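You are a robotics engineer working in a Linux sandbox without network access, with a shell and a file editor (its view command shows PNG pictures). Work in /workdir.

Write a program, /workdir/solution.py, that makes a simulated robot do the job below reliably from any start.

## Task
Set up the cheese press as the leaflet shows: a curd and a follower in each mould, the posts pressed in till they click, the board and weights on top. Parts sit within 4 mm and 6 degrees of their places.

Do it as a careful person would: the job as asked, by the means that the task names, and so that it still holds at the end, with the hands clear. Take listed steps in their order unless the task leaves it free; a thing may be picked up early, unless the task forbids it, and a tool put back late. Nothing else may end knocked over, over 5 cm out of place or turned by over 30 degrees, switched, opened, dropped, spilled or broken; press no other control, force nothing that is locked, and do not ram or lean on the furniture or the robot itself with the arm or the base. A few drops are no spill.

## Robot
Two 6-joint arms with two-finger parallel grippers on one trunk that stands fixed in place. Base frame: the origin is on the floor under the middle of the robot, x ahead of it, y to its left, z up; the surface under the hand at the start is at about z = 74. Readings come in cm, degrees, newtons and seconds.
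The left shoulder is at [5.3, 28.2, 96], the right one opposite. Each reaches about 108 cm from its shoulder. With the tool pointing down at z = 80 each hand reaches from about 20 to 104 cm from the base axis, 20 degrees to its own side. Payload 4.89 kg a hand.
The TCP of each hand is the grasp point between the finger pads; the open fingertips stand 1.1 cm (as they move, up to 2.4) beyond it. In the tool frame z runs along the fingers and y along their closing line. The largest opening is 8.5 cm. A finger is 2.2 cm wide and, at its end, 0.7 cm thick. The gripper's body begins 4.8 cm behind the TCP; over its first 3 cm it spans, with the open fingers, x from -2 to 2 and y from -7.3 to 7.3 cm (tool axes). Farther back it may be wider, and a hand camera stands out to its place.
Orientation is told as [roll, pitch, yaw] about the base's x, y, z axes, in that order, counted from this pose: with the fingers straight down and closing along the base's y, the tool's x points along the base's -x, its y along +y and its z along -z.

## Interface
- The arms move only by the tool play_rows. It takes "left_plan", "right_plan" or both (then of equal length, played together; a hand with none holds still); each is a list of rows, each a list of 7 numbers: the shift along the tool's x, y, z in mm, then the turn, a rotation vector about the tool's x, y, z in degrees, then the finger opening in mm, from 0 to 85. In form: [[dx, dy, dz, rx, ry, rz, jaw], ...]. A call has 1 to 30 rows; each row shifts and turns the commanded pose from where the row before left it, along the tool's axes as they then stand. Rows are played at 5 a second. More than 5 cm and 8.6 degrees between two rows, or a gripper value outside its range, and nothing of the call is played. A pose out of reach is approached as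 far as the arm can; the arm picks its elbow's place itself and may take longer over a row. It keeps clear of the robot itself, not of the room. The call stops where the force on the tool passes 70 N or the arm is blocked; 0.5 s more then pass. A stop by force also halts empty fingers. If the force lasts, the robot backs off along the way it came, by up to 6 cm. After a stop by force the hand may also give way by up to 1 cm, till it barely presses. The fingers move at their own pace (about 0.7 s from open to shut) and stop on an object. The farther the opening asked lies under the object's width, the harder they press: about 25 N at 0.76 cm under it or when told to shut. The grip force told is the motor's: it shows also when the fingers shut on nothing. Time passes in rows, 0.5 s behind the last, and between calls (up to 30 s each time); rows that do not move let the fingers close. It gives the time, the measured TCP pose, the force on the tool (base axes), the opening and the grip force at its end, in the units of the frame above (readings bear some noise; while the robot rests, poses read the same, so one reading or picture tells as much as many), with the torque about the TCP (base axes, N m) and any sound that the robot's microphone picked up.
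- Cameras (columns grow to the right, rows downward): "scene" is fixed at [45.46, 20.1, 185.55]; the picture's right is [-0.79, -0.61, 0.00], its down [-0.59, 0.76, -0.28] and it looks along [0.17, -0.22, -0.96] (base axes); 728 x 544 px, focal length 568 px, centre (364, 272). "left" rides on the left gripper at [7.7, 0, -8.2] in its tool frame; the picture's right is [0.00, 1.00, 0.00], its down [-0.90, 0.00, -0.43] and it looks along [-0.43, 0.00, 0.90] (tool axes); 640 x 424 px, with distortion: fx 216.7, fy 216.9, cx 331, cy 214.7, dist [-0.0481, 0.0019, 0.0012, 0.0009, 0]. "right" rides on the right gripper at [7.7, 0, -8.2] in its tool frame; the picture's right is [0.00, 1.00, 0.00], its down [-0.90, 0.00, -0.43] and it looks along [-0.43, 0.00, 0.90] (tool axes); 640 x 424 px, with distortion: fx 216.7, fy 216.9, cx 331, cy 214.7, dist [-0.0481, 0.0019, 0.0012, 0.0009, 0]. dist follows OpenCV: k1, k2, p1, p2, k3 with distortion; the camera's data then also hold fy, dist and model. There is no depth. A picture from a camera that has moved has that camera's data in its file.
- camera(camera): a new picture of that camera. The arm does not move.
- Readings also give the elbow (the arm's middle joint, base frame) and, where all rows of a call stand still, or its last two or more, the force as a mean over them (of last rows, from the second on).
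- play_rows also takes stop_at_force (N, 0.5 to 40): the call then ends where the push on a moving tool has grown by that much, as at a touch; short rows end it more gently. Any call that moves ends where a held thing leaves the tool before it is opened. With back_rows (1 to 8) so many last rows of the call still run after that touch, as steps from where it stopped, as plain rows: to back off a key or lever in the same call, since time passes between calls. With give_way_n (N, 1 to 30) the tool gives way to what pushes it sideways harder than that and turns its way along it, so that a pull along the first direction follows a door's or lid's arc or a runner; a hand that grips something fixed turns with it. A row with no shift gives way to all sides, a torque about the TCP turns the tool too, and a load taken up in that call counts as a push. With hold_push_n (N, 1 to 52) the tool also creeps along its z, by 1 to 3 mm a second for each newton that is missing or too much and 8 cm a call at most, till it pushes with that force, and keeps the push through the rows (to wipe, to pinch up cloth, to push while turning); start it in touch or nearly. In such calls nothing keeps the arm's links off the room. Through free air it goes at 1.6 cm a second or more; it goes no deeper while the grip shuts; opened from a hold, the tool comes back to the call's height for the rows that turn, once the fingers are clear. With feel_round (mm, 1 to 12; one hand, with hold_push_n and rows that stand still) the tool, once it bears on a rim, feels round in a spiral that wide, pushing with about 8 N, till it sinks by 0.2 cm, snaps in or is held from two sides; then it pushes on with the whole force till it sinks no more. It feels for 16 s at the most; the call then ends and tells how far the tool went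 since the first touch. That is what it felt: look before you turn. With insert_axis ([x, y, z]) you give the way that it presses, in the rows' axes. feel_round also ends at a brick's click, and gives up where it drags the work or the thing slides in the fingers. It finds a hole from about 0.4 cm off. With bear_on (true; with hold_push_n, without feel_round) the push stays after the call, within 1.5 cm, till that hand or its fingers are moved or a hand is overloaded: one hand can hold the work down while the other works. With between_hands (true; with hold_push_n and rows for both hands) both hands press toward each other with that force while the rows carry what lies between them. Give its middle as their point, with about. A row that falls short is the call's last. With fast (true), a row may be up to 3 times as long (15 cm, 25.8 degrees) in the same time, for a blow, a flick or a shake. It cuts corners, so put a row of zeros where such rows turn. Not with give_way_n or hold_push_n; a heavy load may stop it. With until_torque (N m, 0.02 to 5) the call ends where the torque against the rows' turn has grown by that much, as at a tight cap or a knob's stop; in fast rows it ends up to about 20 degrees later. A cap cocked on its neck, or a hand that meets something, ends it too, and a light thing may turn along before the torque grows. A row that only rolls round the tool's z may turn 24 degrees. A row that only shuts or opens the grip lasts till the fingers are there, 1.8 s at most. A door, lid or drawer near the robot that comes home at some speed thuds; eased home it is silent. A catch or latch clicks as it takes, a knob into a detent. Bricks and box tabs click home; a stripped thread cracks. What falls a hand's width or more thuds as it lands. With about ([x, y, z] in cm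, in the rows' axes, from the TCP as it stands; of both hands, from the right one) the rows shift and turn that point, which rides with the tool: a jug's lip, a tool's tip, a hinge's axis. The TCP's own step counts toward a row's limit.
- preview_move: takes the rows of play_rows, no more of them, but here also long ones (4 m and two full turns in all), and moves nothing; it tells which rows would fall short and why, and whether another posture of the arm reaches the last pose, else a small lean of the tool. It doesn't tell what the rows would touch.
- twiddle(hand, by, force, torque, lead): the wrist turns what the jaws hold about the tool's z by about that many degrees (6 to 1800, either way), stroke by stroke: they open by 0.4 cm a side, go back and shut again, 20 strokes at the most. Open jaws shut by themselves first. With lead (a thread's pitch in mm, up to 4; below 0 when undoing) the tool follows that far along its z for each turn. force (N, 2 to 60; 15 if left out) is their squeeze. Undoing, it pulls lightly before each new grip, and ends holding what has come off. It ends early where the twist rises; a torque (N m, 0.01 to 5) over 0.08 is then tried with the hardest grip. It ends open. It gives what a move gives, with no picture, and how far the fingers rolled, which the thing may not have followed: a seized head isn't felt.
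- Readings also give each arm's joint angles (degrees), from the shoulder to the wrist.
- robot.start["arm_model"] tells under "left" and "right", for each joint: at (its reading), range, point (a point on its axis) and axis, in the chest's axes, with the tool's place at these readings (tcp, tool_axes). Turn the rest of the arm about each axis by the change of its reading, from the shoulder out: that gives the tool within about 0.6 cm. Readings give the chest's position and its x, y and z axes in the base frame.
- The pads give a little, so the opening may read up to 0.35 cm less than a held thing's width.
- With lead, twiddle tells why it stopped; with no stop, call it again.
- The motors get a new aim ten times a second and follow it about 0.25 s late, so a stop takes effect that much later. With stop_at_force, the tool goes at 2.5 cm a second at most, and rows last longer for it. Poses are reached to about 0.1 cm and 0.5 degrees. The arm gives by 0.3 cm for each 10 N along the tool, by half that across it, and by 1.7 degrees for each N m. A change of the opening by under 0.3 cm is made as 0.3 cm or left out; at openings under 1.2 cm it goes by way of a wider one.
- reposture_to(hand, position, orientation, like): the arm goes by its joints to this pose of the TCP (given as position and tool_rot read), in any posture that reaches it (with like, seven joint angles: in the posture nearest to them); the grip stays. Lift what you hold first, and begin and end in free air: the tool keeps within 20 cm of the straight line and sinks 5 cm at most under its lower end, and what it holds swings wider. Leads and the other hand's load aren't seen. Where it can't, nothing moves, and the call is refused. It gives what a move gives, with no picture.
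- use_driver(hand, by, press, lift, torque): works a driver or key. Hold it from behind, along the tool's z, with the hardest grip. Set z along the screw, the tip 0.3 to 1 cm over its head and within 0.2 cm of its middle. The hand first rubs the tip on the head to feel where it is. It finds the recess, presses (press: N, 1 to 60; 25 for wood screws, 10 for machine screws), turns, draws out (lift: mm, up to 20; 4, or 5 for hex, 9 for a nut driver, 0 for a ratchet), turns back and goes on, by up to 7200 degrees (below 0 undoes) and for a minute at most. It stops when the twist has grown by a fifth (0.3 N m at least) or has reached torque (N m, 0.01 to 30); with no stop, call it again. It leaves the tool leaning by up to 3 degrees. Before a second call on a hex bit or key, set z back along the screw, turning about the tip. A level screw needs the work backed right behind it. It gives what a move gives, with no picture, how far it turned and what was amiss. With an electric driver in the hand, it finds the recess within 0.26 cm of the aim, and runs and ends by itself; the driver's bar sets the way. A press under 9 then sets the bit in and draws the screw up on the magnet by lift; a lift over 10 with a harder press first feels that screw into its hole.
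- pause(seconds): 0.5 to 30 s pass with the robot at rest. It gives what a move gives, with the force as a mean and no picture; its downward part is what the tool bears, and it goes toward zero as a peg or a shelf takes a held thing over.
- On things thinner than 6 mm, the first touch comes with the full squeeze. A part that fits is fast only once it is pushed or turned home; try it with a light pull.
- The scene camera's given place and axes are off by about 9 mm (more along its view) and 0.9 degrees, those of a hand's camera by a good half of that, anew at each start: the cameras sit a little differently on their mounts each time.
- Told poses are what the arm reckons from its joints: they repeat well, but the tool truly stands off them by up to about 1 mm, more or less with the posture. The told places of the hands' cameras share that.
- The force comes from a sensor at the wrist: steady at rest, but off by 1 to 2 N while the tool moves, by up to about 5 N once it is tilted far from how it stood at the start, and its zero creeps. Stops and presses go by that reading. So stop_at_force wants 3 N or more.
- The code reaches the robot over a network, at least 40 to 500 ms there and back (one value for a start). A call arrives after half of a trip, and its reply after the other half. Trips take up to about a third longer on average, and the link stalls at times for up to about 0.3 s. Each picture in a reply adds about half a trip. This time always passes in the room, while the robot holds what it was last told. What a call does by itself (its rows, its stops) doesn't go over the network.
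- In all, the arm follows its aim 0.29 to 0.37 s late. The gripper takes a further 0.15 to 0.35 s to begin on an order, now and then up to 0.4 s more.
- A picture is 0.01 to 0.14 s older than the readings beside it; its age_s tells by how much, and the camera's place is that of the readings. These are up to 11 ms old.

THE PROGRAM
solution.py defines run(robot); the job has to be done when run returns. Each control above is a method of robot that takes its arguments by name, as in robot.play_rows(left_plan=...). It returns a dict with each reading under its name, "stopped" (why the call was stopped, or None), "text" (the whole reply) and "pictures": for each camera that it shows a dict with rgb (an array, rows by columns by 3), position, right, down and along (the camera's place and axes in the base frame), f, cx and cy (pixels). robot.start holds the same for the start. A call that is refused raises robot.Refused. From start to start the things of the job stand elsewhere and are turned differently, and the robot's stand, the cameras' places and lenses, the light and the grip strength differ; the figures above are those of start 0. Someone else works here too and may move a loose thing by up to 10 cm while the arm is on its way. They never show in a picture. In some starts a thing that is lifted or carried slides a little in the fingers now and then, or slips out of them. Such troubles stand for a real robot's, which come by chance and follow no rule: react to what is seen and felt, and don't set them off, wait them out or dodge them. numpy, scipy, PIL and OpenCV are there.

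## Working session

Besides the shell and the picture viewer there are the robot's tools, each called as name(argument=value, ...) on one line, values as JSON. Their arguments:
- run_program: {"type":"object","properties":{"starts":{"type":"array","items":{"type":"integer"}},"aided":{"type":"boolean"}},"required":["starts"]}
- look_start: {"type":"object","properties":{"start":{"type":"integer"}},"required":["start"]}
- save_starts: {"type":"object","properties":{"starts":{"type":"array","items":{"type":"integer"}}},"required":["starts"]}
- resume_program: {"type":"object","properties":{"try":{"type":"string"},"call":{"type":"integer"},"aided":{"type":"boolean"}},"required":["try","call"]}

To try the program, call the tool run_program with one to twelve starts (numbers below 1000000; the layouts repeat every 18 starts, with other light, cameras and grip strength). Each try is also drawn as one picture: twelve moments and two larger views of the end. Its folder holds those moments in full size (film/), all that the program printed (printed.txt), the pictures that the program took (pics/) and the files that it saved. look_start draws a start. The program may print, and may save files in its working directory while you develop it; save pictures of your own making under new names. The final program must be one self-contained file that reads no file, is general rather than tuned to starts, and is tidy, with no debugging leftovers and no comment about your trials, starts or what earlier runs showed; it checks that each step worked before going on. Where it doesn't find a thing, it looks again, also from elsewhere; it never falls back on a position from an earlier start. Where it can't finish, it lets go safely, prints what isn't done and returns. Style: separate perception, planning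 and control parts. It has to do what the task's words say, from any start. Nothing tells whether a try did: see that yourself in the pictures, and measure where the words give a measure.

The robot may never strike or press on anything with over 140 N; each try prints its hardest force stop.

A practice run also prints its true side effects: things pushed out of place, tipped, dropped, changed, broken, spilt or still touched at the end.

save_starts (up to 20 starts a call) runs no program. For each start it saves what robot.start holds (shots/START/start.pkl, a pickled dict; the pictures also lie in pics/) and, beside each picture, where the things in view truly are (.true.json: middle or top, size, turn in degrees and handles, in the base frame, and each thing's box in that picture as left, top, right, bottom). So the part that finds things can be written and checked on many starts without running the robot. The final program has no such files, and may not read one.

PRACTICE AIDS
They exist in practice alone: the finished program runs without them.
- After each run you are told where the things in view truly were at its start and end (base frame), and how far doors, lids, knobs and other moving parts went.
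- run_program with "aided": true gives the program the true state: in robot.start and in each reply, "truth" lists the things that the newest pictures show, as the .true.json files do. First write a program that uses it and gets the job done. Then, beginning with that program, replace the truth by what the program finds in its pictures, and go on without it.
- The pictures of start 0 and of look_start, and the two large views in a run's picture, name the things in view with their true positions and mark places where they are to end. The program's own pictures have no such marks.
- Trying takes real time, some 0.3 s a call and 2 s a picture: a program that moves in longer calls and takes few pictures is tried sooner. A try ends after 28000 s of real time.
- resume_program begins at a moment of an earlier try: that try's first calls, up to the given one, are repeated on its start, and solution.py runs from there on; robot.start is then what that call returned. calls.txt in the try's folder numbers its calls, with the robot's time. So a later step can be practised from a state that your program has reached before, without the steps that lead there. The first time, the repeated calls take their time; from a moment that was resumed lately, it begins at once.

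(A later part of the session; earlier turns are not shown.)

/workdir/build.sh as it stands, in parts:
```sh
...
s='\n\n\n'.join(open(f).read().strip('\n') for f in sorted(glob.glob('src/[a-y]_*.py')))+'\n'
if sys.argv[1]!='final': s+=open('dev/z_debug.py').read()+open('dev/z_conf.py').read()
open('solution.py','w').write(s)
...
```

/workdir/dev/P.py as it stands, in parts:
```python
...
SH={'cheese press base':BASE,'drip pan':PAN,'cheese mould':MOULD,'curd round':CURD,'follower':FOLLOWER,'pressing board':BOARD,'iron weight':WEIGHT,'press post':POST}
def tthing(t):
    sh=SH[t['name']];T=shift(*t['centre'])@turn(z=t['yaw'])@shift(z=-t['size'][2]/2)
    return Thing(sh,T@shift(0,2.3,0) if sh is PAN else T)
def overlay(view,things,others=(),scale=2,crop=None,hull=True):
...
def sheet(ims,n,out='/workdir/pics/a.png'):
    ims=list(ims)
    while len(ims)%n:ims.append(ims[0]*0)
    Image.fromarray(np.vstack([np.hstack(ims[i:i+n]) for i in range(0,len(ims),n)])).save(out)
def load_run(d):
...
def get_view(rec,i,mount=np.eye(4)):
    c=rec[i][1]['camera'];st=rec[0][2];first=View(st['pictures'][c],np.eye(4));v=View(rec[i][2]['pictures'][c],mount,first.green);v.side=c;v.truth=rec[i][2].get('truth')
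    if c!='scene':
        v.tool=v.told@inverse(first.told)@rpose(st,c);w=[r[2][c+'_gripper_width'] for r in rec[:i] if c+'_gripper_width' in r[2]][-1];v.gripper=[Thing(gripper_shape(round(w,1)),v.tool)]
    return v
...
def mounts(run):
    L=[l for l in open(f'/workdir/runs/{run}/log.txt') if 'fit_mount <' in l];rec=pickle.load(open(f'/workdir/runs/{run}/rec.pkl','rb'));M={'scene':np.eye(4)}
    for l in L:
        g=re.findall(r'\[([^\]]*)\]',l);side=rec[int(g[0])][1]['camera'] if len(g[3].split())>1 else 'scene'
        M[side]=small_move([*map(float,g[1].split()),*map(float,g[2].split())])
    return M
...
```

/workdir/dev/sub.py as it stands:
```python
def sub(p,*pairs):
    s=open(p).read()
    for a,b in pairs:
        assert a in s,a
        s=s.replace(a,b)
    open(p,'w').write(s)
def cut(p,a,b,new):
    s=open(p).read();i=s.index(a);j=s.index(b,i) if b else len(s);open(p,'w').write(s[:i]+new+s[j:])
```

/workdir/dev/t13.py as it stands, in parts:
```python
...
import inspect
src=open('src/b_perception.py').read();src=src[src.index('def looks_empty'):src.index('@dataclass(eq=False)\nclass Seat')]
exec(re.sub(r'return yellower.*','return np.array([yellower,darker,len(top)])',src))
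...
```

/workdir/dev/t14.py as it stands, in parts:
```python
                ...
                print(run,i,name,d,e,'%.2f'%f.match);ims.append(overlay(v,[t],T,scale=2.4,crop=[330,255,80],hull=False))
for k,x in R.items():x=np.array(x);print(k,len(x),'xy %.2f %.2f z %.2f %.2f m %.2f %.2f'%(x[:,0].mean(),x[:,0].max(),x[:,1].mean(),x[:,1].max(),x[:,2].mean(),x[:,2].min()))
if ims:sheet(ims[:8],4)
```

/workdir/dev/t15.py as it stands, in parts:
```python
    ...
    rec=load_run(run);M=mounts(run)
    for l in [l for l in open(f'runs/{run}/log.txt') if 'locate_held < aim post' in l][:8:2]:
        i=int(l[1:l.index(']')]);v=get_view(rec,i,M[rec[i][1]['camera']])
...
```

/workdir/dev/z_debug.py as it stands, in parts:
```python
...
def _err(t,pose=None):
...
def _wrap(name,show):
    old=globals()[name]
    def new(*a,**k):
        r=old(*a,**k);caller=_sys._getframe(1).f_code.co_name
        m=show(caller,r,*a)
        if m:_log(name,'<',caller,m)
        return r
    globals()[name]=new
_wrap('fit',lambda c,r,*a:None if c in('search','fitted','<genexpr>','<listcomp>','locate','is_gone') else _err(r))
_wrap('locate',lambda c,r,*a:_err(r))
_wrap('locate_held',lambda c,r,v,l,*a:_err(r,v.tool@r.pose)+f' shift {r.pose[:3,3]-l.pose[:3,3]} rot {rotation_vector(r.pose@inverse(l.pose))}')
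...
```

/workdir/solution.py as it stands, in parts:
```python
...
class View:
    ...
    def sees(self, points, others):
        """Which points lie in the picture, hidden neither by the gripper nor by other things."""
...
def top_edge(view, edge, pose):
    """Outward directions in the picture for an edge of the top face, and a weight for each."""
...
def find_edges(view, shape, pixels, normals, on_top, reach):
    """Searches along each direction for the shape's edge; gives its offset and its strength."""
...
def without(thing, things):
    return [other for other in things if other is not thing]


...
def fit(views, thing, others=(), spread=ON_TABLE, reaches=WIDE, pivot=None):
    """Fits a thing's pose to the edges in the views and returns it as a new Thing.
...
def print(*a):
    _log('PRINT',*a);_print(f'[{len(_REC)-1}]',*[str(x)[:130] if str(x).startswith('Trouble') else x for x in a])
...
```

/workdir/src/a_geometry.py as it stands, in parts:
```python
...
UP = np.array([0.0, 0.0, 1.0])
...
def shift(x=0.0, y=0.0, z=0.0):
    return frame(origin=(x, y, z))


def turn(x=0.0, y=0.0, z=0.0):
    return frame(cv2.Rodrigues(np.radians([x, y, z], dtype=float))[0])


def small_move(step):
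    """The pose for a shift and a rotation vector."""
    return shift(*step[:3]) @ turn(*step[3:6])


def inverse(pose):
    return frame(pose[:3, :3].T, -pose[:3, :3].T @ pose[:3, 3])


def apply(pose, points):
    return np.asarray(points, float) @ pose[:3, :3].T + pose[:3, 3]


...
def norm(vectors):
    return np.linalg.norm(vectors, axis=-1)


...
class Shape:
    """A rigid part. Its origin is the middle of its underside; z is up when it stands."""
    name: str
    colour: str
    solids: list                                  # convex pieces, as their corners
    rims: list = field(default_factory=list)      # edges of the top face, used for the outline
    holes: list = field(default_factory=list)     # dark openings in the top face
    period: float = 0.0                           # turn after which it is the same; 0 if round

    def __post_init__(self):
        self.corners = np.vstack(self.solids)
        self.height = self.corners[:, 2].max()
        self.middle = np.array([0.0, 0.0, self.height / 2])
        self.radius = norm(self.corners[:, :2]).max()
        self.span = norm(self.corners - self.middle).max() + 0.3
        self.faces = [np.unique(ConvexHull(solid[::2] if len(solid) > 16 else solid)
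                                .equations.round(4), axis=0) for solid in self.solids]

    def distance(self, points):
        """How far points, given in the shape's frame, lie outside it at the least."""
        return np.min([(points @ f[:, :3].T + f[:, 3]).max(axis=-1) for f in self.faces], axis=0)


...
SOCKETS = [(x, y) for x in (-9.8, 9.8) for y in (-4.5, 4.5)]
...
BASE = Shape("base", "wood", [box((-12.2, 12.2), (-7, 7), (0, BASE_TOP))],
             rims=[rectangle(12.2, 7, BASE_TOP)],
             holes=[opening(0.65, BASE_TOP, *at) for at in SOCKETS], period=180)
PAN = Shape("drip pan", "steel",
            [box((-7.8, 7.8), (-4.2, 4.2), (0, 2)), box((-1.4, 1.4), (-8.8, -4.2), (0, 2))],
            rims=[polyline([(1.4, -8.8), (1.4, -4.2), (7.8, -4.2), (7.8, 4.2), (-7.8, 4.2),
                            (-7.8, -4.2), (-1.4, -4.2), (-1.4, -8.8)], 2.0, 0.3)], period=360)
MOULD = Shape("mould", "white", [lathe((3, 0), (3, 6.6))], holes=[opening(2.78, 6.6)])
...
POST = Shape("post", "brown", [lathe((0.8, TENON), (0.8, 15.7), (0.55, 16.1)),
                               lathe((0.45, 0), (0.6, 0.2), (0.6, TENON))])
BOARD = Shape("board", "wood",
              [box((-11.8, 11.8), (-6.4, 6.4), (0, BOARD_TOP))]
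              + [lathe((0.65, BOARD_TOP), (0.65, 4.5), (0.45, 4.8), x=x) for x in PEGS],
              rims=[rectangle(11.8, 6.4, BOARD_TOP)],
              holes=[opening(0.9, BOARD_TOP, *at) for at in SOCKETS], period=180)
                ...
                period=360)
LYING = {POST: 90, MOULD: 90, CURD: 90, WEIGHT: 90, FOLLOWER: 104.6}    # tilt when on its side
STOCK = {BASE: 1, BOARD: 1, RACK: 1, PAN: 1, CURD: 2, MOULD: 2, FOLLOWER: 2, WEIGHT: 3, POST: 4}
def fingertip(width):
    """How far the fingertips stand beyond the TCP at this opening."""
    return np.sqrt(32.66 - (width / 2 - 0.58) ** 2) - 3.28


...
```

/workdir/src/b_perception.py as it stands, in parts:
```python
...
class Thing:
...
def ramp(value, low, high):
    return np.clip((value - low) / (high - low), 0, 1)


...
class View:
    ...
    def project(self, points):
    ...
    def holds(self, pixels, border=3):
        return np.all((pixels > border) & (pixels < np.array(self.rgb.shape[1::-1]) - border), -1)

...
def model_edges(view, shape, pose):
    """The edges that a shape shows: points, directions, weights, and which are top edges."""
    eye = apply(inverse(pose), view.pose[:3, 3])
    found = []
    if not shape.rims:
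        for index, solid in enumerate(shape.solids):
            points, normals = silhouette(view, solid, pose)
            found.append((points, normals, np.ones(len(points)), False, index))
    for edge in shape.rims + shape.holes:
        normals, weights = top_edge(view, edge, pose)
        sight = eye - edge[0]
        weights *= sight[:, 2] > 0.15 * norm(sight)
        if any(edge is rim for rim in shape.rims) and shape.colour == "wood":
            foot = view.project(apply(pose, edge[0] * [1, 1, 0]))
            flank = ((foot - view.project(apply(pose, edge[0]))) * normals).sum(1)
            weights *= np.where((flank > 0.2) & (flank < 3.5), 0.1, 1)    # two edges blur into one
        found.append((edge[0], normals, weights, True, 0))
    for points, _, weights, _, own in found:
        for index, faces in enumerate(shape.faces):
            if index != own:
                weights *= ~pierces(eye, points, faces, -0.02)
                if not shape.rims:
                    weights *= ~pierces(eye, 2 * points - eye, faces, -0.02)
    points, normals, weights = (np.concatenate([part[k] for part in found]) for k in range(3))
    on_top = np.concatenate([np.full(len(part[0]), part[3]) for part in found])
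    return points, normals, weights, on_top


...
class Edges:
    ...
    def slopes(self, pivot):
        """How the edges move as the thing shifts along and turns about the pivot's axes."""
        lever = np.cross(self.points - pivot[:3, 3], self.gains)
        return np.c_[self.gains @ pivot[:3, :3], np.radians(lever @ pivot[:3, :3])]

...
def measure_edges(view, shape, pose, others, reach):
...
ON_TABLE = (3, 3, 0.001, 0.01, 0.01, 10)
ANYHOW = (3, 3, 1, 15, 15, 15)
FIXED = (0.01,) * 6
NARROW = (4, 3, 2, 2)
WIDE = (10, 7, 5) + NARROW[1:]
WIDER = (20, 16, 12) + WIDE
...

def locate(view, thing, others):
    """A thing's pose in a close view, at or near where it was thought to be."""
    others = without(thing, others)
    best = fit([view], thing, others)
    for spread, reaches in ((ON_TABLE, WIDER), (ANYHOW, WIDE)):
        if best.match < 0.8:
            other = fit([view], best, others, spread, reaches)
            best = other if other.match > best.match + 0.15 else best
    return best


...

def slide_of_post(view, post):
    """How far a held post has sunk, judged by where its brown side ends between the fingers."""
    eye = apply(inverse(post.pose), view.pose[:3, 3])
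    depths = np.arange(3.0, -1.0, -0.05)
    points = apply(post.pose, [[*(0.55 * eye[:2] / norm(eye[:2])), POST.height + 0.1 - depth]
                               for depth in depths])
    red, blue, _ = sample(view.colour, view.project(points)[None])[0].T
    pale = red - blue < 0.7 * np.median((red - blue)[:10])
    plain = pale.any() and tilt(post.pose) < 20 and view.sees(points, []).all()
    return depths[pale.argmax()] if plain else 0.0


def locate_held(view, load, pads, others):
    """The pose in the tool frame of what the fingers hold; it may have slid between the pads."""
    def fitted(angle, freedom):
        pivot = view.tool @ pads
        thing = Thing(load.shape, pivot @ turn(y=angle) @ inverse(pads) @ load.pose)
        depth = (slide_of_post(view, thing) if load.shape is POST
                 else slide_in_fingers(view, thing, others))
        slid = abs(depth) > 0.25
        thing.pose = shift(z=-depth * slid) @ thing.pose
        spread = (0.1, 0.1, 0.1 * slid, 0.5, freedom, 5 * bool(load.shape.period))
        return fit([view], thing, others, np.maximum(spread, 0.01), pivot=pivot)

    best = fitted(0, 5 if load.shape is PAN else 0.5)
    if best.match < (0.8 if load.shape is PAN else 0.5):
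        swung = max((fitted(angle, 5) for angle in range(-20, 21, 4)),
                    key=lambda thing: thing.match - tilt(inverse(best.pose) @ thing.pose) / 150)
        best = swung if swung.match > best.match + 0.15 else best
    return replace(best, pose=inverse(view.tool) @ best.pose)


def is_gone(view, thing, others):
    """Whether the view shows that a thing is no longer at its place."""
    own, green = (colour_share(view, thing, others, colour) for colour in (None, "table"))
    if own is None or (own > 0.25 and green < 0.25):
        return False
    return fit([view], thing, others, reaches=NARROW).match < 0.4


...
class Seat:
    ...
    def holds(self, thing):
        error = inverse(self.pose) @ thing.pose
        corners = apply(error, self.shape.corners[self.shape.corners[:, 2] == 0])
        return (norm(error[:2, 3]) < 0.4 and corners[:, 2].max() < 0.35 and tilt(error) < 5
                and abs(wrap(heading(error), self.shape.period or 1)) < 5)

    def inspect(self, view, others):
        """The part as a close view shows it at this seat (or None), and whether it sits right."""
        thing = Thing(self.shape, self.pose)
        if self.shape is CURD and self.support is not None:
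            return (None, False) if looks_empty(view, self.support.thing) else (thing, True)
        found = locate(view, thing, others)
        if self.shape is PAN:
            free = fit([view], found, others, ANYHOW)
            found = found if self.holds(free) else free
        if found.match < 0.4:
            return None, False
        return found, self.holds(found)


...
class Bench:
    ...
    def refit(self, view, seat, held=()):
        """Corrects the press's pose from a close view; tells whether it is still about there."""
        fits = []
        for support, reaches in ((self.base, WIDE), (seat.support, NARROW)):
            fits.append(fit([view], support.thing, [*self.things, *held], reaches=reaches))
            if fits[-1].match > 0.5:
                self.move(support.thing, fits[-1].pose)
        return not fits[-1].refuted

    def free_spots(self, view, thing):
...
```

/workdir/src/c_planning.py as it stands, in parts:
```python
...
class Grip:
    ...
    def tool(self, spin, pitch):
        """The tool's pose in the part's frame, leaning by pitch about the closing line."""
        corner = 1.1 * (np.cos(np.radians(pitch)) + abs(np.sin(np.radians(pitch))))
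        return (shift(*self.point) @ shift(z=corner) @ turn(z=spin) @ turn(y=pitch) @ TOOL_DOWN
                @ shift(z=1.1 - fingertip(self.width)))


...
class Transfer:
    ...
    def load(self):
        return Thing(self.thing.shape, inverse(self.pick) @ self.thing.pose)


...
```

View /workdir/pics/a.png

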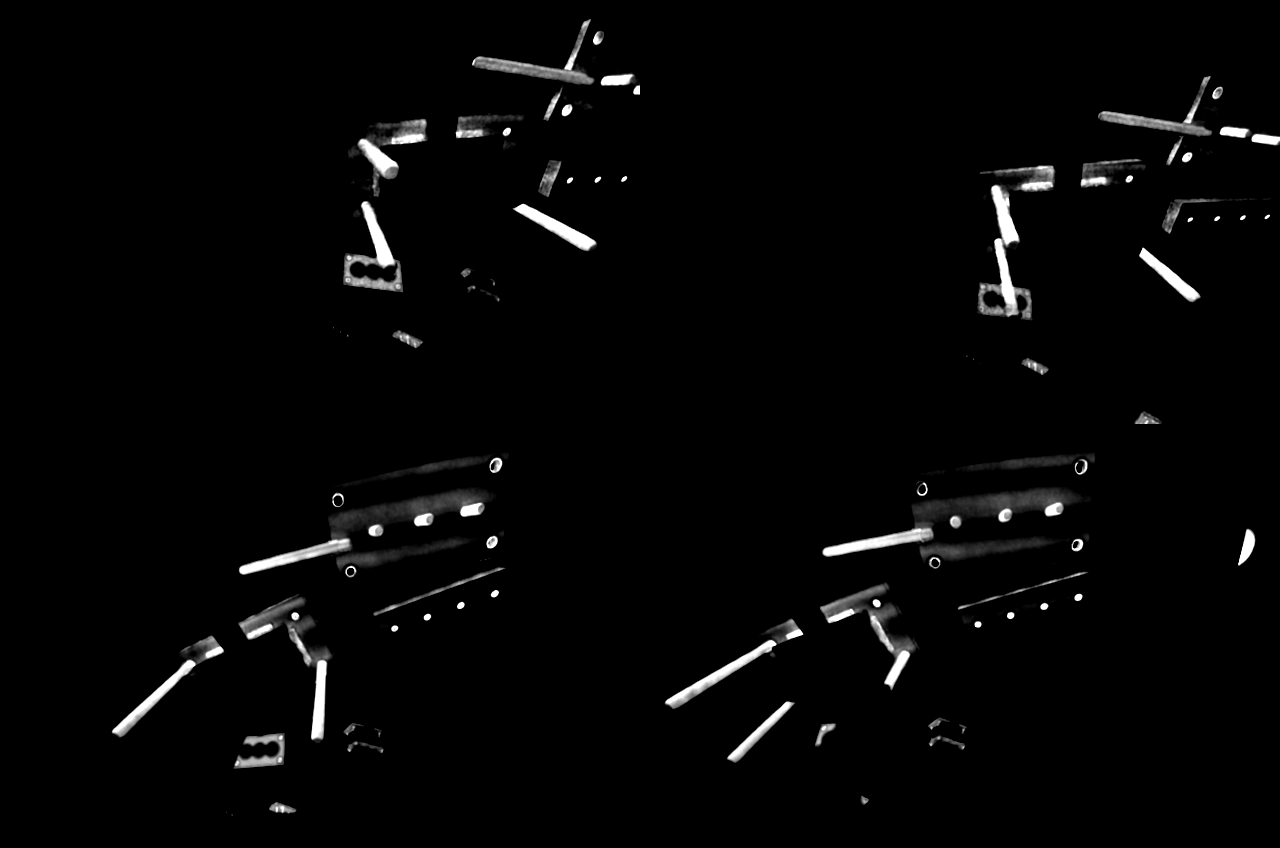

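```bash
cd /workdir && W=150 ./lg 009_start15 33 78 'refit\|plan_tr\|adjust' | sed 's/ t [0-9.]* / /; s/locate_held < aim drip//; s/STOP force.*/STOP/' | head -50; echo;  W=150 ./lg 009_start14 100 170 'refit\|plan_tr\|adjust\|travel\|observe\|rise' | sed 's/ t [0-9.]* / /; s/locate_held < aim drip//; s/STOP force.*/STOP/' | head -50
```

```text
[33] r pick/travel 3 [85.07,-22.3,83.63] [0.2,0.3,-92.6] F [0.7,-0.4,-0.2] w 5.04 0.1 
[34] r fill/pick/feel_down 15 [85.09,-22.31,76.61] [0.2,0.3,-92.6] F [0.9,-0.2,0.4] w 5.04 0.2 
[35] locate < observe drip pan m0.92 at [84.78 -26.81 74.89] h177.7 t2.1 ERR [-0.02 -0.21 -0.11] tilt 0 dyaw 0.7
[37] r pick/grasp/open_to 2 [85.09,-22.59,76.64] [-0.9,1.4,-92.5] F [1.4,-0.8,0.3] w 2.8 44.0 
[38] r rise/move_to 7 [85.09,-22.57,78.57] [-1.1,1.6,-92.5] F [0.4,-0.6,-2.2] w 2.8 43.3 
[39] r put/travel 30 [83.8,-3.36,84.8] [0.4,0.0,85.7] F [0.6,-0.4,-1.7] w 2.8 43.5 
[40] r put/travel 3 [83.79,-2.62,84.05] [0.4,0.0,93.1] F [0.4,-0.1,-1.0] w 2.8 43.6 
[41]  pan m0.87 at [83.75 1.7 83.05] h0.7 t8.7 ERR [0.25 0.2 0.55] tilt 2 dyaw -2.3 shift [-0.09 -0.24 -1.02] rot [0.19 -8.81 2.
[43] r insert/line_up/feel_down 7 [83.87,-2.37,81.1] [1.4,8.1,95.8] F [0.9,-0.2,0.7] w 2.8 43.8 STOP
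[44] r rise/move_to 4 [83.92,-2.35,82.09] [0.9,8.9,95.8] F [1.0,-0.3,-1.2] w 2.8 44.0 
[45]  pan m0.92 at [83.61 1.73 80.73] h3.9 t3.7 ERR [0.11 0.33 0.83] tilt 7 dyaw -2.1 shift [0. 0.09 -0.44] rot [-0.02 -3.81 -0.
[47] r insert/line_up/feel_down 3 [83.98,-2.27,81.61] [0.9,12.0,95.2] F [0.6,-0.2,-1.3] w 2.8 43.4 STOP
[48] r rise/move_to 4 [84.0,-2.27,82.69] [0.6,12.4,95.1] F [0.7,-1.0,-2.1] w 2.8 43.8 
[49]  pan m0.92 at [83.74 1.72 81.16] h3.5 t1.0 ERR [0.14 0.32 0.76] tilt 9 dyaw -1.5 shift [0. 0.02 -0.1] rot [0. -0.9 -0.24]
[51] r insert/line_up/feel_down 4 [83.89,-2.26,81.46] [0.7,13.0,95.1] F [1.2,-0.2,-1.4] w 2.8 44.1 STOP
[52] r rise/move_to 4 [83.94,-2.21,82.47] [0.4,13.4,95.0] F [0.3,-0.2,-1.6] w 2.8 44.0 
[53]  pan m0.92 at [83.72 1.77 81.19] h3.2 t4.0 ERR [0.12 0.37 0.89] tilt 7 dyaw -1.8 shift [0.04 -0.03 -0.46] rot [0. -4.01 0.1
[55] r insert/line_up/feel_down 4 [84.02,-2.15,81.49] [0.9,17.0,95.1] F [0.4,-0.3,-0.8] w 2.8 43.4 STOP
[56] r rise/move_to 4 [83.9,-2.12,82.45] [0.6,17.5,95.0] F [0.6,-0.3,-1.6] w 2.8 43.8 
[57]  pan m0.97 at [83.72 1.76 80.95] h3.2 t1.5 ERR [0.12 0.46 0.65] tilt 7 dyaw -1.8 shift [0.02 -0. -0.19] rot [0.01 -1.61 0.0
[59] r insert/line_up/feel_down 4 [83.99,-2.2,80.86] [1.3,18.4,95.2] F [1.6,-1.7,2.8] w 2.8 43.9 
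[60] r insert/sink_to/feel_down 6 [84.12,-2.13,80.32] [0.3,18.6,95.0] F [-0.2,-0.3,0.2] w 2.8 43.5 STOP
[61] r insert/sink_to/feel_down 4 [84.07,-2.08,80.33] [0.6,19.0,95.0] F [-0.3,-0.8,1.9] w 2.8 43.7 STOP
[62] r <genexpr>/insert/rub 20 [84.03,-2.08,80.28] [0.5,19.0,95.0] F [1.7,0.2,1.2] w 2.8 43.7 
[63] r insert/sink_to/feel_down 4 [84.04,-2.04,80.28] [0.5,19.1,95.0] F [0.7,-1.1,1.6] w 2.8 43.8 STOP
[64] r rise/move_to 2 [84.01,-2.22,80.86] [0.8,19.1,95.1] F [0.7,-0.7,-1.9] w 2.8 44.0 
[65]  pan m0.83 at [83.83 1.59 78.33] h2.7 t6.5 ERR [0.13 0.39 -0.87] tilt 0 dyaw -2.3 shift [-0.23 -0.06 1.17] rot [-0.04 6.4 0
[67]  pan m0.90 at [83.68 1.79 79.39] h3.3 t3.6 ERR [0.18 0.49 -0.51] tilt 7 dyaw -2.7 shift [0.01 0.01 -0.42] rot [-0. -3.56 -0
[69]  pan m0.75 at [83.63 1.76 79.16] h3.5 t0.2 ERR [0.13 0.56 -0.54] tilt 3 dyaw -2.5 shift [-0. -0.01 -0.03] rot [0. -0.29 0.1
[71] r insert/sink_to/feel_down 5 [84.0,-2.19,80.23] [0.6,16.3,96.1] F [0.1,-1.7,0.7] w 2.8 43.9 STOP
[72] r <genexpr>/insert/rub 20 [83.91,-2.18,80.2] [0.4,16.2,96.0] F [0.0,-1.4,4.5] w 2.8 44.0 
[73] r insert/sink_to/feel_down 2 [83.84,-2.16,80.21] [0.5,16.2,96.0] F [1.6,0.0,0.9] w 2.8 43.3 STOP
[74] r put/put/open_to 2 [83.93,-2.23,80.2] [0.8,15.9,96.1] F [1.0,-0.2,0.9] w 3.84 0.0 
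[75] r check/travel 4 [83.93,-2.24,83.97] [0.8,15.9,96.1] F [0.7,-0.5,-0.1] w 3.84 0.0 
[76] locate < inspect drip pan m0.96 at [83.46 1.3 78.54] h5.7 t0.4 ERR [-0.04 -0. -0.06] tilt 0 dyaw -0.3
[76] fit < inspect drip pan m0.97 at [83.46 1.29 78.54] h5.7 t0.4 ERR [-0.04 -0.01 -0.06] tilt 0 dyaw -0.3
[76] PRINT Trouble: the drip pan does not sit right.
[77] r rise/move_to 6 [83.91,-2.16,88.97] [0.8,15.9,96.1] F [0.4,-0.1,0.0] w 3.84 0.1 
[78] r park/travel 22 [31.95,-62.92,106.25] [-0.3,-0.2,0.1] F [0.7,-0.2,0.2] w 3.84 0.1 

[101] r fill/pick/feel_down 14 [96.06,-48.2,77.38] [0.1,-10.3,79.5] F [0.7,0.2,-0.3] w 1.61 0.0 
[104] r pick/grasp/open_to 2 [96.05,-48.2,77.39] [0.1,-10.3,79.2] F [0.9,0.0,0.8] w 0.28 37.4 
[107]  pan m0.68 at [96.57 -42.93 82.48] h-0.2 t0.9 ERR [0.17 0.07 0.08] tilt 1 dyaw -0.2 shift [-0.07 0.04 0.06] rot [-0.89 -0.
[109] r insert/line_up/feel_down 15 [95.93,-36.64,77.89] [-0.8,-10.1,0.0] F [-1.1,-0.4,-1.2] w 0.28 37.1 
[110]  pan m0.90 at [96.3 -43.01 75.44] h-0.8 t1.0 ERR [0.1 0.09 -0.06] tilt 0 dyaw -0.8 shift [0.05 -0.03 0.03] rot [-0.51 0.76
[112]  pan m0.89 at [96.46 -43.04 75.59] h0.2 t0.2 ERR [0.06 0.06 -0.01] tilt 1 dyaw -0.8 shift [-0.01 0. 0.01] rot [-0.11 0.02 
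[114] r insert/sink_to/feel_down 3 [95.84,-36.6,77.43] [-1.6,-10.9,1.2] F [0.5,-0.9,0.9] w 0.32 37.3 STOP
[115] r put/put/open_to 2 [95.83,-36.61,77.4] [-1.6,-10.9,1.2] F [-0.6,-0.8,-0.4] w 1.29 0.2 
[117] locate < inspect drip pan m0.76 at [96.41 -42.93 75.] h0.7 t0.0 ERR [0.11 0.07 0.] tilt 0 dyaw -0.3
[117] fit < inspect drip pan m0.91 at [96.34 -42.89 75.08] h0.4 t2.2 ERR [0.04 0.11 0.08] tilt 0 dyaw -0.6
[117] PRINT Trouble: the drip pan does not sit right.
[120] fit < follow_base base m1.00 at [90.85 -11.41 75.8] h-83.1 t0.0 ERR [-0.05 -0.01 -0.] tilt 0 dyaw -0.1
[125] r fill/pick/feel_down 15 [96.34,-47.19,76.53] [0.4,-0.3,90.8] F [-0.1,0.1,0.2] w 4.99 0.1 
[128] r pick/grasp/open_to 2 [96.34,-47.08,76.54] [0.3,-0.3,90.9] F [0.2,-0.5,0.8] w 2.81 41.3 
[131]  pan m0.70 at [88.45 -11.71 80.69] h-82.8 t0.2 ERR [0.25 -0.01 -1.91] tilt 0 dyaw 0.2 shift [0.01 -0.03 1.84] rot [-0.05 0
[133] r insert/line_up/feel_down 4 [84.32,-12.28,82.53] [0.3,-0.1,7.3] F [0.4,-0.3,-1.7] w 2.81 42.0 
[134]  pan m0.68 at [88.56 -11.77 79.05] h-83.0 t0.3 ERR [0.16 0.03 -1.85] tilt 0 dyaw 0.0 shift [0. -0.05 0.] rot [-0.04 0. 0.2
[136] r insert/sink_to/feel_down 5 [84.37,-12.22,81.18] [0.3,-0.1,7.3] F [0.2,-0.1,-1.0] w 2.81 42.4 
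[137] r <genexpr>/insert/rub 20 [84.43,-12.2,79.53] [0.1,-0.3,7.2] F [3.1,-0.5,1.1] w 2.81 41.6 
[138] r insert/sink_to/feel_down 6 [84.36,-12.19,81.06] [0.1,-0.1,7.2] F [0.0,-0.6,-1.3] w 2.81 41.9 
[139] r put/put/open_to 2 [84.35,-12.19,81.09] [0.1,-0.1,7.2] F [0.4,-0.5,0.4] w 3.84 0.0 
[141] locate < inspect drip pan m1.00 at [88.4 -11.68 78.46] h-82.9 t3.7 ERR [-0. 0.02 -0.04] tilt 4 dyaw 0.1
[141] fit < inspect drip pan m1.00 at [88.4 -11.68 78.46] h-83.0 t3.7 ERR [-0. 0.02 -0.04] tilt 4 dyaw 0.0
[141] PRINT Trouble: the drip pan does not sit right.
[144] fit < follow_base base m1.00 at [90.73 -11.46 75.8] h-83.2 t0.0 ERR [-0.07 0.04 -0.] tilt 0 dyaw -0.2
[149] r fill/pick/feel_down 9 [84.37,-12.21,80.44] [-0.3,3.9,6.9] F [-0.1,-0.2,0.7] w 5.04 0.1 
[152] r pick/grasp/open_to 2 [84.31,-12.13,80.36] [-0.3,3.9,6.9] F [0.6,0.7,0.1] w 2.81 41.9 
[155]  pan m0.62 at [88.47 -11.72 80.69] h-84.0 t0.5 ERR [-0.03 -0.02 -1.81] tilt 0 dyaw -0.0 shift [-0.01 -0.04 1.81] rot [-0.0
[157] r insert/line_up/feel_down 4 [84.3,-12.23,82.49] [0.1,0.5,7.0] F [0.7,-0.1,-1.3] w 2.81 41.9 
[158]  pan m0.70 at [88.49 -11.79 79.02] h-84.7 t0.3 ERR [-0.01 -0.09 -1.78] tilt 1 dyaw -1.7 shift [0. -0.09 0.01] rot [-0.03 0
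[160]  pan m0.61 at [88.45 -11.65 79.15] h-82.3 t0.2 ERR [-0.05 -0.05 -1.85] tilt 1 dyaw -1.3 shift [-0. 0.08 -0.01] rot [0.02 -
[162]  pan m0.75 at [88.76 -11.73 79.99] h-83.6 t10.7 ERR [0.26 -0.03 -1.01] tilt 1 dyaw -1.6 shift [-0.43 -0.04 -1.28] rot [0.0
[164]  pan m0.65 at [87.92 -11.85 78.29] h-83.8 t12.6 ERR [-0.38 -0.15 -1.91] tilt 11 dyaw -1.8 shift [0.53 -0.05 1.47] rot [-0.
[166] r insert/sink_to/feel_down 5 [84.31,-12.27,81.19] [0.1,-1.5,8.5] F [0.6,0.8,-1.1] w 2.81 42.0 
[167] r <genexpr>/insert/rub 20 [84.32,-12.34,79.62] [-0.1,-1.9,8.3] F [0.3,-1.5,3.6] w 2.81 41.8 
[168] r insert/sink_to/feel_down 6 [84.24,-12.29,81.05] [0.0,-1.4,8.6] F [-0.1,0.6,-1.9] w 2.81 41.5 
[169] r put/put/open_to 2 [84.27,-12.29,81.06] [0.0,-1.4,8.6] F [0.0,0.4,-0.8] w 3.84 0.0 
```

```bash
cd /workdir && cat > dev/t18.py <<'E'
exec(open('dev/P.py').read())
# t18 name radius ncol run:idx ...
ims=[];name,r,n=sys.argv[1],int(sys.argv[2]),int(sys.argv[3]);C={}
for a in sys.argv[4:]:
    run,i=a.split(':');i=int(i)
    if run not in C:C[run]=load_run(run),mounts(run)
    rec,M=C[run]
    v=get_view(rec,i,M[rec[i][1]['camera']]);tt=[t for t in v.truth if t['name'] in SH];T=[tthing(t) for t in tt]
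    t=min([t for t in T if name in t.shape.name],key=lambda t:norm(t.middle-v.tool[:3,3]))
    ims.append(overlay(v,[t],T,scale=900/n/r,hull=False,crop=[*v.project(t.middle),r]))
sheet(ims,n)
E
python dev/t18.py pan 140 3 009_start14:131 009_start14:134 009_start14:117 009_start15:35 009_start15:41 009_start15:32
```

```text
(no output)
```

View /workdir/pics/a.png

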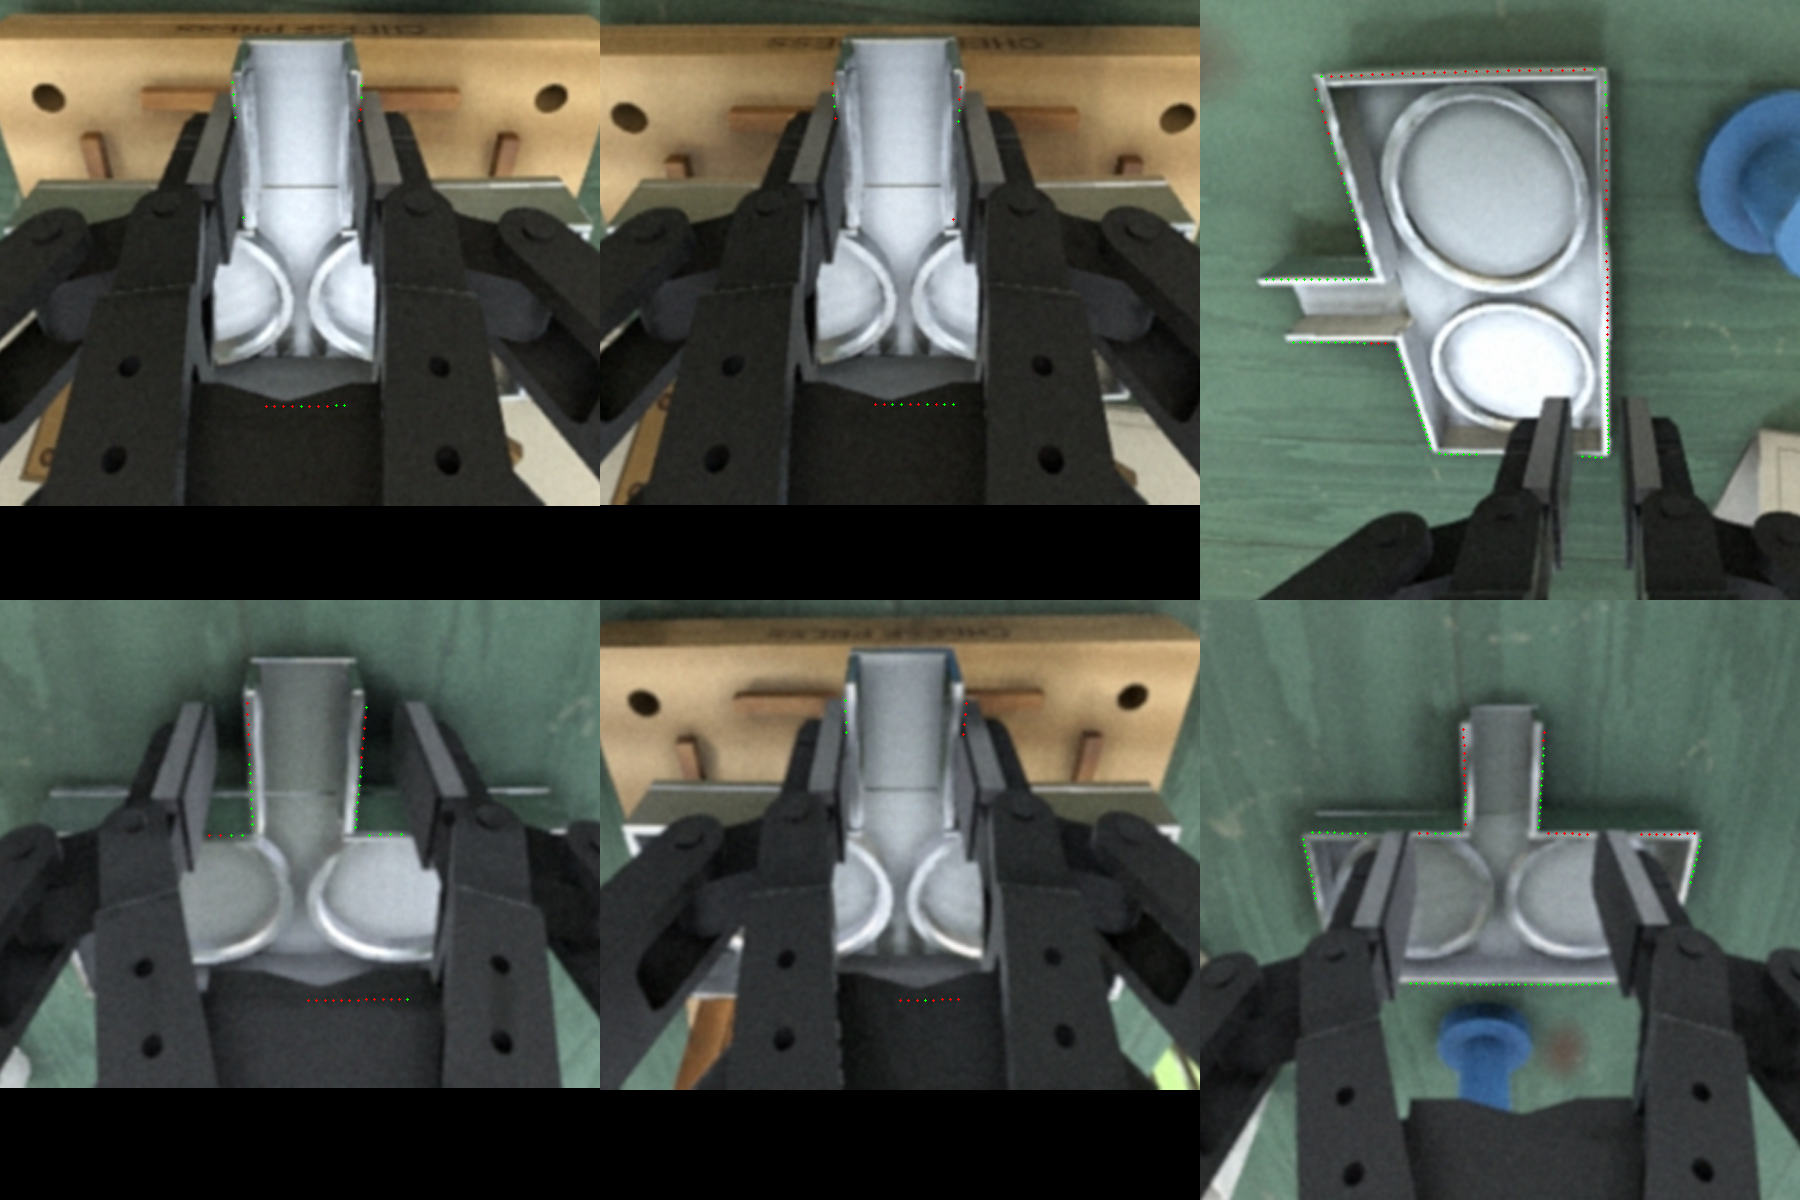

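```bash
cd /workdir && grep -h "grasp.* w 4\.[0-9]" runs/00[4-9]*/log.txt | sed 's/.* w //' | cut -c1-16 | tr '\n' '|'; grep -n "CURD: " runs/007_start1/solution.py; sed -i 's/np.unique(ConvexHull(solid\[::2\] if len(solid) > 16 else solid)/XX/' src/a_geometry.py && python - <<'E'
exec(open('dev/sub.py').read())
sub('src/a_geometry.py',('''[XX
                                .equations.round(4), axis=0) for solid in self.solids]''','''[np.unique(ConvexHull(solid).equations.round(4), axis=0)
                      for solid in self.solids]'''))
E
cat > /tmp/t.py <<'E'
exec(open('dev/P.py').read())
R=[]
for run in('009_start1','009_start6','009_start14'):
    rec=load_run(run);M=mounts(run)
    for l in list(open(f'runs/{run}/log.txt')):
        if 'refit base m' not in l:continue
        i=int(l[1:l.index(']')])
        if i>320 or i%3:continue
        v=get_view(rec,i,M[rec[i][1]['camera']]);T=[tthing(t) for t in v.truth if t['name'] in SH];b=[t for t in T if t.shape is BASE][0];O=without(b,T)
        b=fit([v],b,O,reaches=(2,2,2));e=BASE.rims[0];n,w=top_edge(v,e,b.pose);top=v.project(apply(b.pose,e[0]));W=apply(b.pose,e[0]*[1,1,0]);foot=v.project(W)
        fl=((foot-top)*n).sum(1);k=(fl>.2)&v.sees(W,O)
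        if k.sum()<8:continue
        o,s=find_edges(v,BASE,foot[k],n[k],np.zeros(k.sum(),bool),4);o2,s2=find_edges(v,BASE,top[k],n[k],np.ones(k.sum(),bool),2)
        R.append((np.median(fl[k]),np.median(o),np.std(o),s.mean(),np.median(o2),s2.mean()))
print(np.array(sorted(R))[::2])
E
python /tmp/t.py
```

```text
4.47 2.0 |4.47 2.2 |4.53 2.1 |4.44 2.4 STOP st|4.44 2.4 |4.35 3.3 |4.52 1.9 |4.48 2.1 |4.47 2.4 |4.47 2.4 |4.53 2.4 |4.49 3.1 |4.45 2.0 |4.48 2.1 STOP st|4.44 2.0 |4.28 4.2 |4.28 3.5 |182:STOCK = {BASE: 1, BOARD: 1, RACK: 1, PAN: 1, CURD: 2, MOULD: 2, FOLLOWER: 2, WEIGHT: 3, POST: 4}
1069:    CURD: [Grip((0, 0, 2.1), 4.9, 7.5, 5.8, squeeze=4.4)],
1550:        if seat.shape is CURD:      # the fingers don't fit into a mould, so it slides the rest
[[ 0.87 -0.33  0.23  1.    0.47  1.  ]
 [ 1.71 -0.37  0.31  1.    1.27  0.91]
 [ 1.97 -0.22  0.36  1.    0.97  0.69]
 [ 2.08 -0.29  0.24  1.    0.33  0.56]
 [ 2.94 -0.17  0.23  1.   -0.1   0.8 ]
 [ 3.38 -0.18  0.4   1.   -0.11  0.93]
 [ 3.77 -0.29  0.08  1.    0.01  1.  ]
 [ 5.08 -0.68  0.15  1.   -0.05  1.  ]
 [ 5.09 -0.52  0.09  1.   -0.03  1.  ]
 [13.45 -1.48  0.16  1.   -0.02  1.  ]
 [14.04 -1.54  0.16  1.    0.01  1.  ]
 [15.09 -1.52  0.2   1.    0.03  0.86]]
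```

```bash
cd /workdir && cat > /tmp/e.py <<'E'
exec(open('dev/sub.py').read())
sub('src/a_geometry.py',('''0 if round

''','''0 if round
    foot: float = 0.0                             # height at which the sides under a rim end

'''),("for at in SOCKETS], period=180)\nPAN","for at in SOCKETS], period=180, foot=0.3)\nPAN"),
("LYING = {","HOLLOW = (PAN, MOULD)\nLYING = {"))
p='src/b_perception.py'
sub(p,('''            foot = view.project(apply(pose, edge[0] * [1, 1, 0]))
            flank = ((foot - view.project(apply(pose, edge[0]))) * normals).sum(1)
''','''            feet = edge[0] * [1, 1, 0] + shape.foot * UP
            low, high = view.project(apply(pose, [feet, edge[0]]))
            flank = ((low - high) * normals).sum(1)
            found.append((feet, normals, weights * (flank > 0.2) * ramp(flank, 14, 5), False, 0))
'''))
cut(p,'def locate(view','def slide_of_post','''def best_fit(views, thing, others, ways):
    """Fits a thing in ever freer ways, each of which has to be clearly better to count."""
    best = fit(views, thing, others, *ways[0])
    for way in ways[1:]:
        if best.match < 0.8:
            other = fit(views, best, without(thing, others), *way)
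            best = other if other.match > best.match + 0.12 + 3 / (other.shown + 1) else best
    return best


def locate(views, thing, others):
    """A thing's pose in close views, at or near where it was thought to be."""
    return best_fit(views, thing, others,
                    [(ON_TABLE, NARROW), (ON_TABLE, WIDE), (ON_TABLE, WIDER), (ANYHOW, WIDE)])


def likeliest_move(view, thing, others, pivot, direction, amounts):
    """How far a thing has moved one way about a pivot, judged by the edges that this shifts."""
    def merit(amount):
        pose = pivot @ small_move(amount * direction) @ inverse(pivot) @ thing.pose
        edges = measure_edges(view, thing.shape, pose, others, 2)
        telling = np.minimum(abs(edges.slopes(pivot) @ direction) / 8, 1) ** 2
        return (telling @ edges.hits) / max(telling @ edges.visible, 3) + 0.2 * (abs(amount) < 0.2)
    merits = np.array([merit(amount) for amount in amounts])
    return amounts[np.convolve(merits, [1, 2, 3, 2, 1], "same").argmax()]


''')
cut(p,'def locate_held','def is_gone','''SINKING = np.array([0, 0, -1.0, 0, 0, 0])
SWIVEL = np.array([0, 0, 0, 0, 4.0, 0])     # moves the foot of a post by 1 cm


def locate_held(view, load, pads, others):
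    """The pose in the tool frame of what the fingers hold; it may have slid between the pads."""
    def move(pivot, direction, amount):
        if abs(amount) > 0.25:
            thing.pose = pivot @ small_move(amount * direction) @ inverse(pivot) @ thing.pose

    thing, pads = Thing(load.shape, view.tool @ load.pose), view.tool @ pads
    if load.shape is POST:
        move(thing.pose, SINKING, slide_of_post(view, thing))
        move(pads, SWIVEL, likeliest_move(view, thing, others, pads, SWIVEL,
                                          np.arange(-2.5, 2.5, 0.06)))
    else:
        move(np.eye(4), SINKING, likeliest_move(view, thing, others, np.eye(4), SINKING,
                                                np.arange(-0.35, 2.2, 0.07)))
    spread = (0.1, 0.1, 0.02, 0.5, 0.5, {BOARD: 5, PAN: 1}.get(load.shape, 0.01))
    found = fit([view], thing, others, spread, WIDE if load.shape is BOARD else NARROW, pads)
    return replace(found, pose=inverse(view.tool) @ found.pose)


''')
sub(p,("found = locate(view, thing, others)","found = locate([view], thing, others)"),
("        return found, self.holds(found)","        return found, self.support is None or self.holds(found)"),
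('''        fits = []
        for support, reaches in ((self.base, WIDE), (seat.support, NARROW)):
            fits.append(fit([view], support.thing, [*self.things, *held], reaches=reaches))
            if fits[-1].match > 0.5:
                self.move(support.thing, fits[-1].pose)
        return not fits[-1].refuted
''','''        for support in dict.fromkeys((self.base, seat.support)):
            ways = [(NUDGED, NARROW[2:])] + [(ON_TABLE, WIDE)] * (support is self.base)
            found = best_fit([view], support.thing, [*self.things, *held], ways)
            if found.match > 0.5:
                self.move(support.thing, found.pose)
        return not found.refuted
'''),("ANYHOW = ","NUDGED = (0.2, 0.2, 0.001, 0.01, 0.01, 1)\nANYHOW = "))
sub('src/e_job.py',("found = locate(view, thing,","found = locate([view], thing,"))
sub('dev/z_debug.py',("'locate','is_gone')","'locate','is_gone','best_fit','locate_held')"),("_wrap('locate',","_wrap('best_fit',lambda c,r,*a:None if c=='locate' else _err(r))\n_wrap('locate',"))
E
python /tmp/e.py; cat > dev/t19.py <<'E'
exec(open('dev/P.py').read())
# held post: start from truth at grasp, pretend swivels
import collections
R=collections.defaultdict(list);ims=[]
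for run in sys.argv[1:]:
    rec=load_run(run);M=mounts(run)
    for l in open(f'runs/{run}/log.txt'):
        if 'locate_held < aim post' not in l:continue
        i=int(l[1:l.index(']')])
        if i>420:break
        v=get_view(rec,i,M[rec[i][1]['camera']])
        tt=[t for t in v.truth if t['name'] in SH];T=[tthing(t) for t in tt]
        k=min([k for k,t in enumerate(T) if t.shape is POST],key=lambda k:norm((T[k].middle-v.tool[:3,3])[:2]));t=T.pop(k)
        if tt[k]['tilt']>0:continue
        pads=shift(z=fingertip(1.6)-.9);P=v.tool@pads
        for a in(0,2,-3,7):
            f=locate_held(v,Thing(POST,inverse(v.tool)@P@turn(y=a)@inverse(P)@t.pose),pads,T);e=(v.tool@f.pose-t.pose)[:3,3]
            R[a].append((norm(e[:2]),abs(e[2]),f.match))
            if norm(e[:2])>.25:
                print(run,i,a,e,'%.2f'%f.match)
                if a==0:ims.append(overlay(v,[t],T,scale=4,crop=[*v.project(t.pose[:3,3]),45],hull=False))
for k,x in R.items():x=np.array(x);print(k,len(x),'xy %.2f %.2f z %.2f %.2f m %.2f %.2f'%(x[:,0].mean(),x[:,0].max(),x[:,1].mean(),x[:,1].max(),x[:,2].mean(),x[:,2].min()))
if ims:sheet(ims[:10],5)
E
export OMP_NUM_THREADS=1; (timeout 570 python dev/t19.py 009_start1 009_start6 009_start14 009_start15 007_start7 > /tmp/a.txt 2>&1 & timeout 570 python dev/t14.py 009_start14 009_start15 009_start6 007_start7 > /tmp/b.txt 2>&1; wait); tail -22 /tmp/a.txt; tail -34 /tmp/b.txt
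```

```text
009_start15 277 2 [-0.42  0.26 -0.3 ] 0.87
009_start15 277 -3 [ 0.69  0.03 -0.02] 0.72
009_start15 277 7 [-0.36  0.24 -0.35] 0.86
009_start15 301 7 [-1.73  0.47 -0.24] 0.34
009_start15 330 2 [-0.38  0.23 -0.23] 0.74
009_start15 330 -3 [-0.29  0.18 -0.  ] 0.82
009_start15 353 2 [-0.42  0.13  0.01] 0.39
009_start15 356 2 [-0.33  0.13  0.02] 0.67
009_start15 356 -3 [-0.29  0.12  0.01] 0.64
007_start7 180 2 [-0.45  0.08  0.  ] 0.88
007_start7 180 -3 [-0.3   0.05  0.  ] 0.90
007_start7 206 2 [-0.34  0.15  0.  ] 0.81
007_start7 206 -3 [-0.27  0.11  0.  ] 0.81
007_start7 229 2 [-0.87  0.57 -0.31] 0.50
007_start7 229 7 [ 0.14 -0.25 -0.55] 0.67
007_start7 232 -3 [-0.25  0.1   0.  ] 0.62
007_start7 258 2 [-0.33  0.11 -0.24] 0.77
007_start7 258 -3 [-0.29  0.08 -0.  ] 0.72
0 44 xy 0.21 1.52 z 0.17 1.84 m 0.84 0.50
2 44 xy 0.38 1.53 z 0.22 1.85 m 0.80 0.39
-3 44 xy 0.35 1.49 z 0.15 1.81 m 0.82 0.50
7 44 xy 0.36 1.89 z 0.45 1.94 m 0.77 0.34
009_start14 134 drip pan 1.1 [ 0.   -0.01  1.1 ] 0.16
009_start14 162 drip pan 1.1 [ 0.   -0.   -0.37] 0.44
009_start14 331 post 1.1 [-0.05  0.08  1.09] 0.77
009_start14 334 post 0 [-0.06  0.03 -0.91] 0.85
009_start14 334 post 1.1 [-0.79 -0.05  1.13] 0.78
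009_start14 339 post 0 [-0.01  0.05 -0.5 ] 0.82
009_start14 339 post 1.1 [-0.84 -0.03  1.13] 0.79
009_start14 344 post 0 [ 0.07  0.02 -0.38] 0.87
009_start14 344 post 1.1 [-0.89 -0.08  1.14] 0.80
009_start14 393 post 0 [ 1.2  -0.52 -1.66] 0.88
009_start14 393 post 1.1 [ 0.86 -0.38 -1.18] 0.88
009_start14 396 post 0 [ 1.41 -0.57 -1.84] 0.87
009_start14 396 post 1.1 [ 0.98 -0.37 -1.23] 0.90
009_start15 65 drip pan 1.1 [-0.02 -0.    1.1 ] 0.25
009_start15 277 post 0 [ 0.06  0.19 -0.31] 0.96
('drip pan', 0) 16 xy 0.06 0.20 z 0.01 0.03 m 0.77 0.42
('drip pan', 1.1) 16 xy 0.04 0.12 z 0.21 1.10 m 0.66 0.16
('mould', 0) 16 xy 0.09 0.14 z 0.02 0.05 m 0.85 0.60
('mould', 1.1) 16 xy 0.08 0.13 z 0.04 0.13 m 0.84 0.70
('curd', 0) 13 xy 0.06 0.13 z 0.00 0.02 m 0.62 0.56
('curd', 1.1) 13 xy 0.04 0.07 z 0.06 0.12 m 0.59 0.48
('follower', 0) 16 xy 0.07 0.13 z 0.01 0.03 m 0.89 0.61
('follower', 1.1) 16 xy 0.07 0.13 z 0.05 0.11 m 0.87 0.61
('post', 0) 36 xy 0.24 1.52 z 0.19 1.84 m 0.83 0.50
('post', 1.1) 36 xy 0.31 1.46 z 0.29 1.23 m 0.81 0.50
('board', 0) 6 xy 0.12 0.22 z 0.02 0.03 m 0.93 0.89
('board', 1.1) 6 xy 0.11 0.18 z 0.04 0.08 m 0.86 0.67
('weight', 0) 23 xy 0.10 0.16 z 0.01 0.03 m 0.79 0.52
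('weight', 1.1) 23 xy 0.07 0.12 z 0.06 0.19 m 0.76 0.54
```

```bash
cd /workdir && grep " 0 \[" /tmp/a.txt; python dev/t18.py post 95 3 009_start14:334 009_start14:393 009_start15:277 007_start7:229 009_start1:252 009_start15:353
```

```text
009_start1 249 0 [ 0.31 -0.27 -0.5 ] 0.86
009_start6 265 0 [ 0.29 -0.25 -0.3 ] 0.91
009_start6 301 0 [ 0.2  -0.22  0.01] 0.82
009_start6 326 0 [-1.37  0.52  0.09] 0.50
009_start14 393 0 [ 1.2  -0.52 -1.66] 0.88
009_start14 396 0 [ 1.41 -0.57 -1.84] 0.87
```

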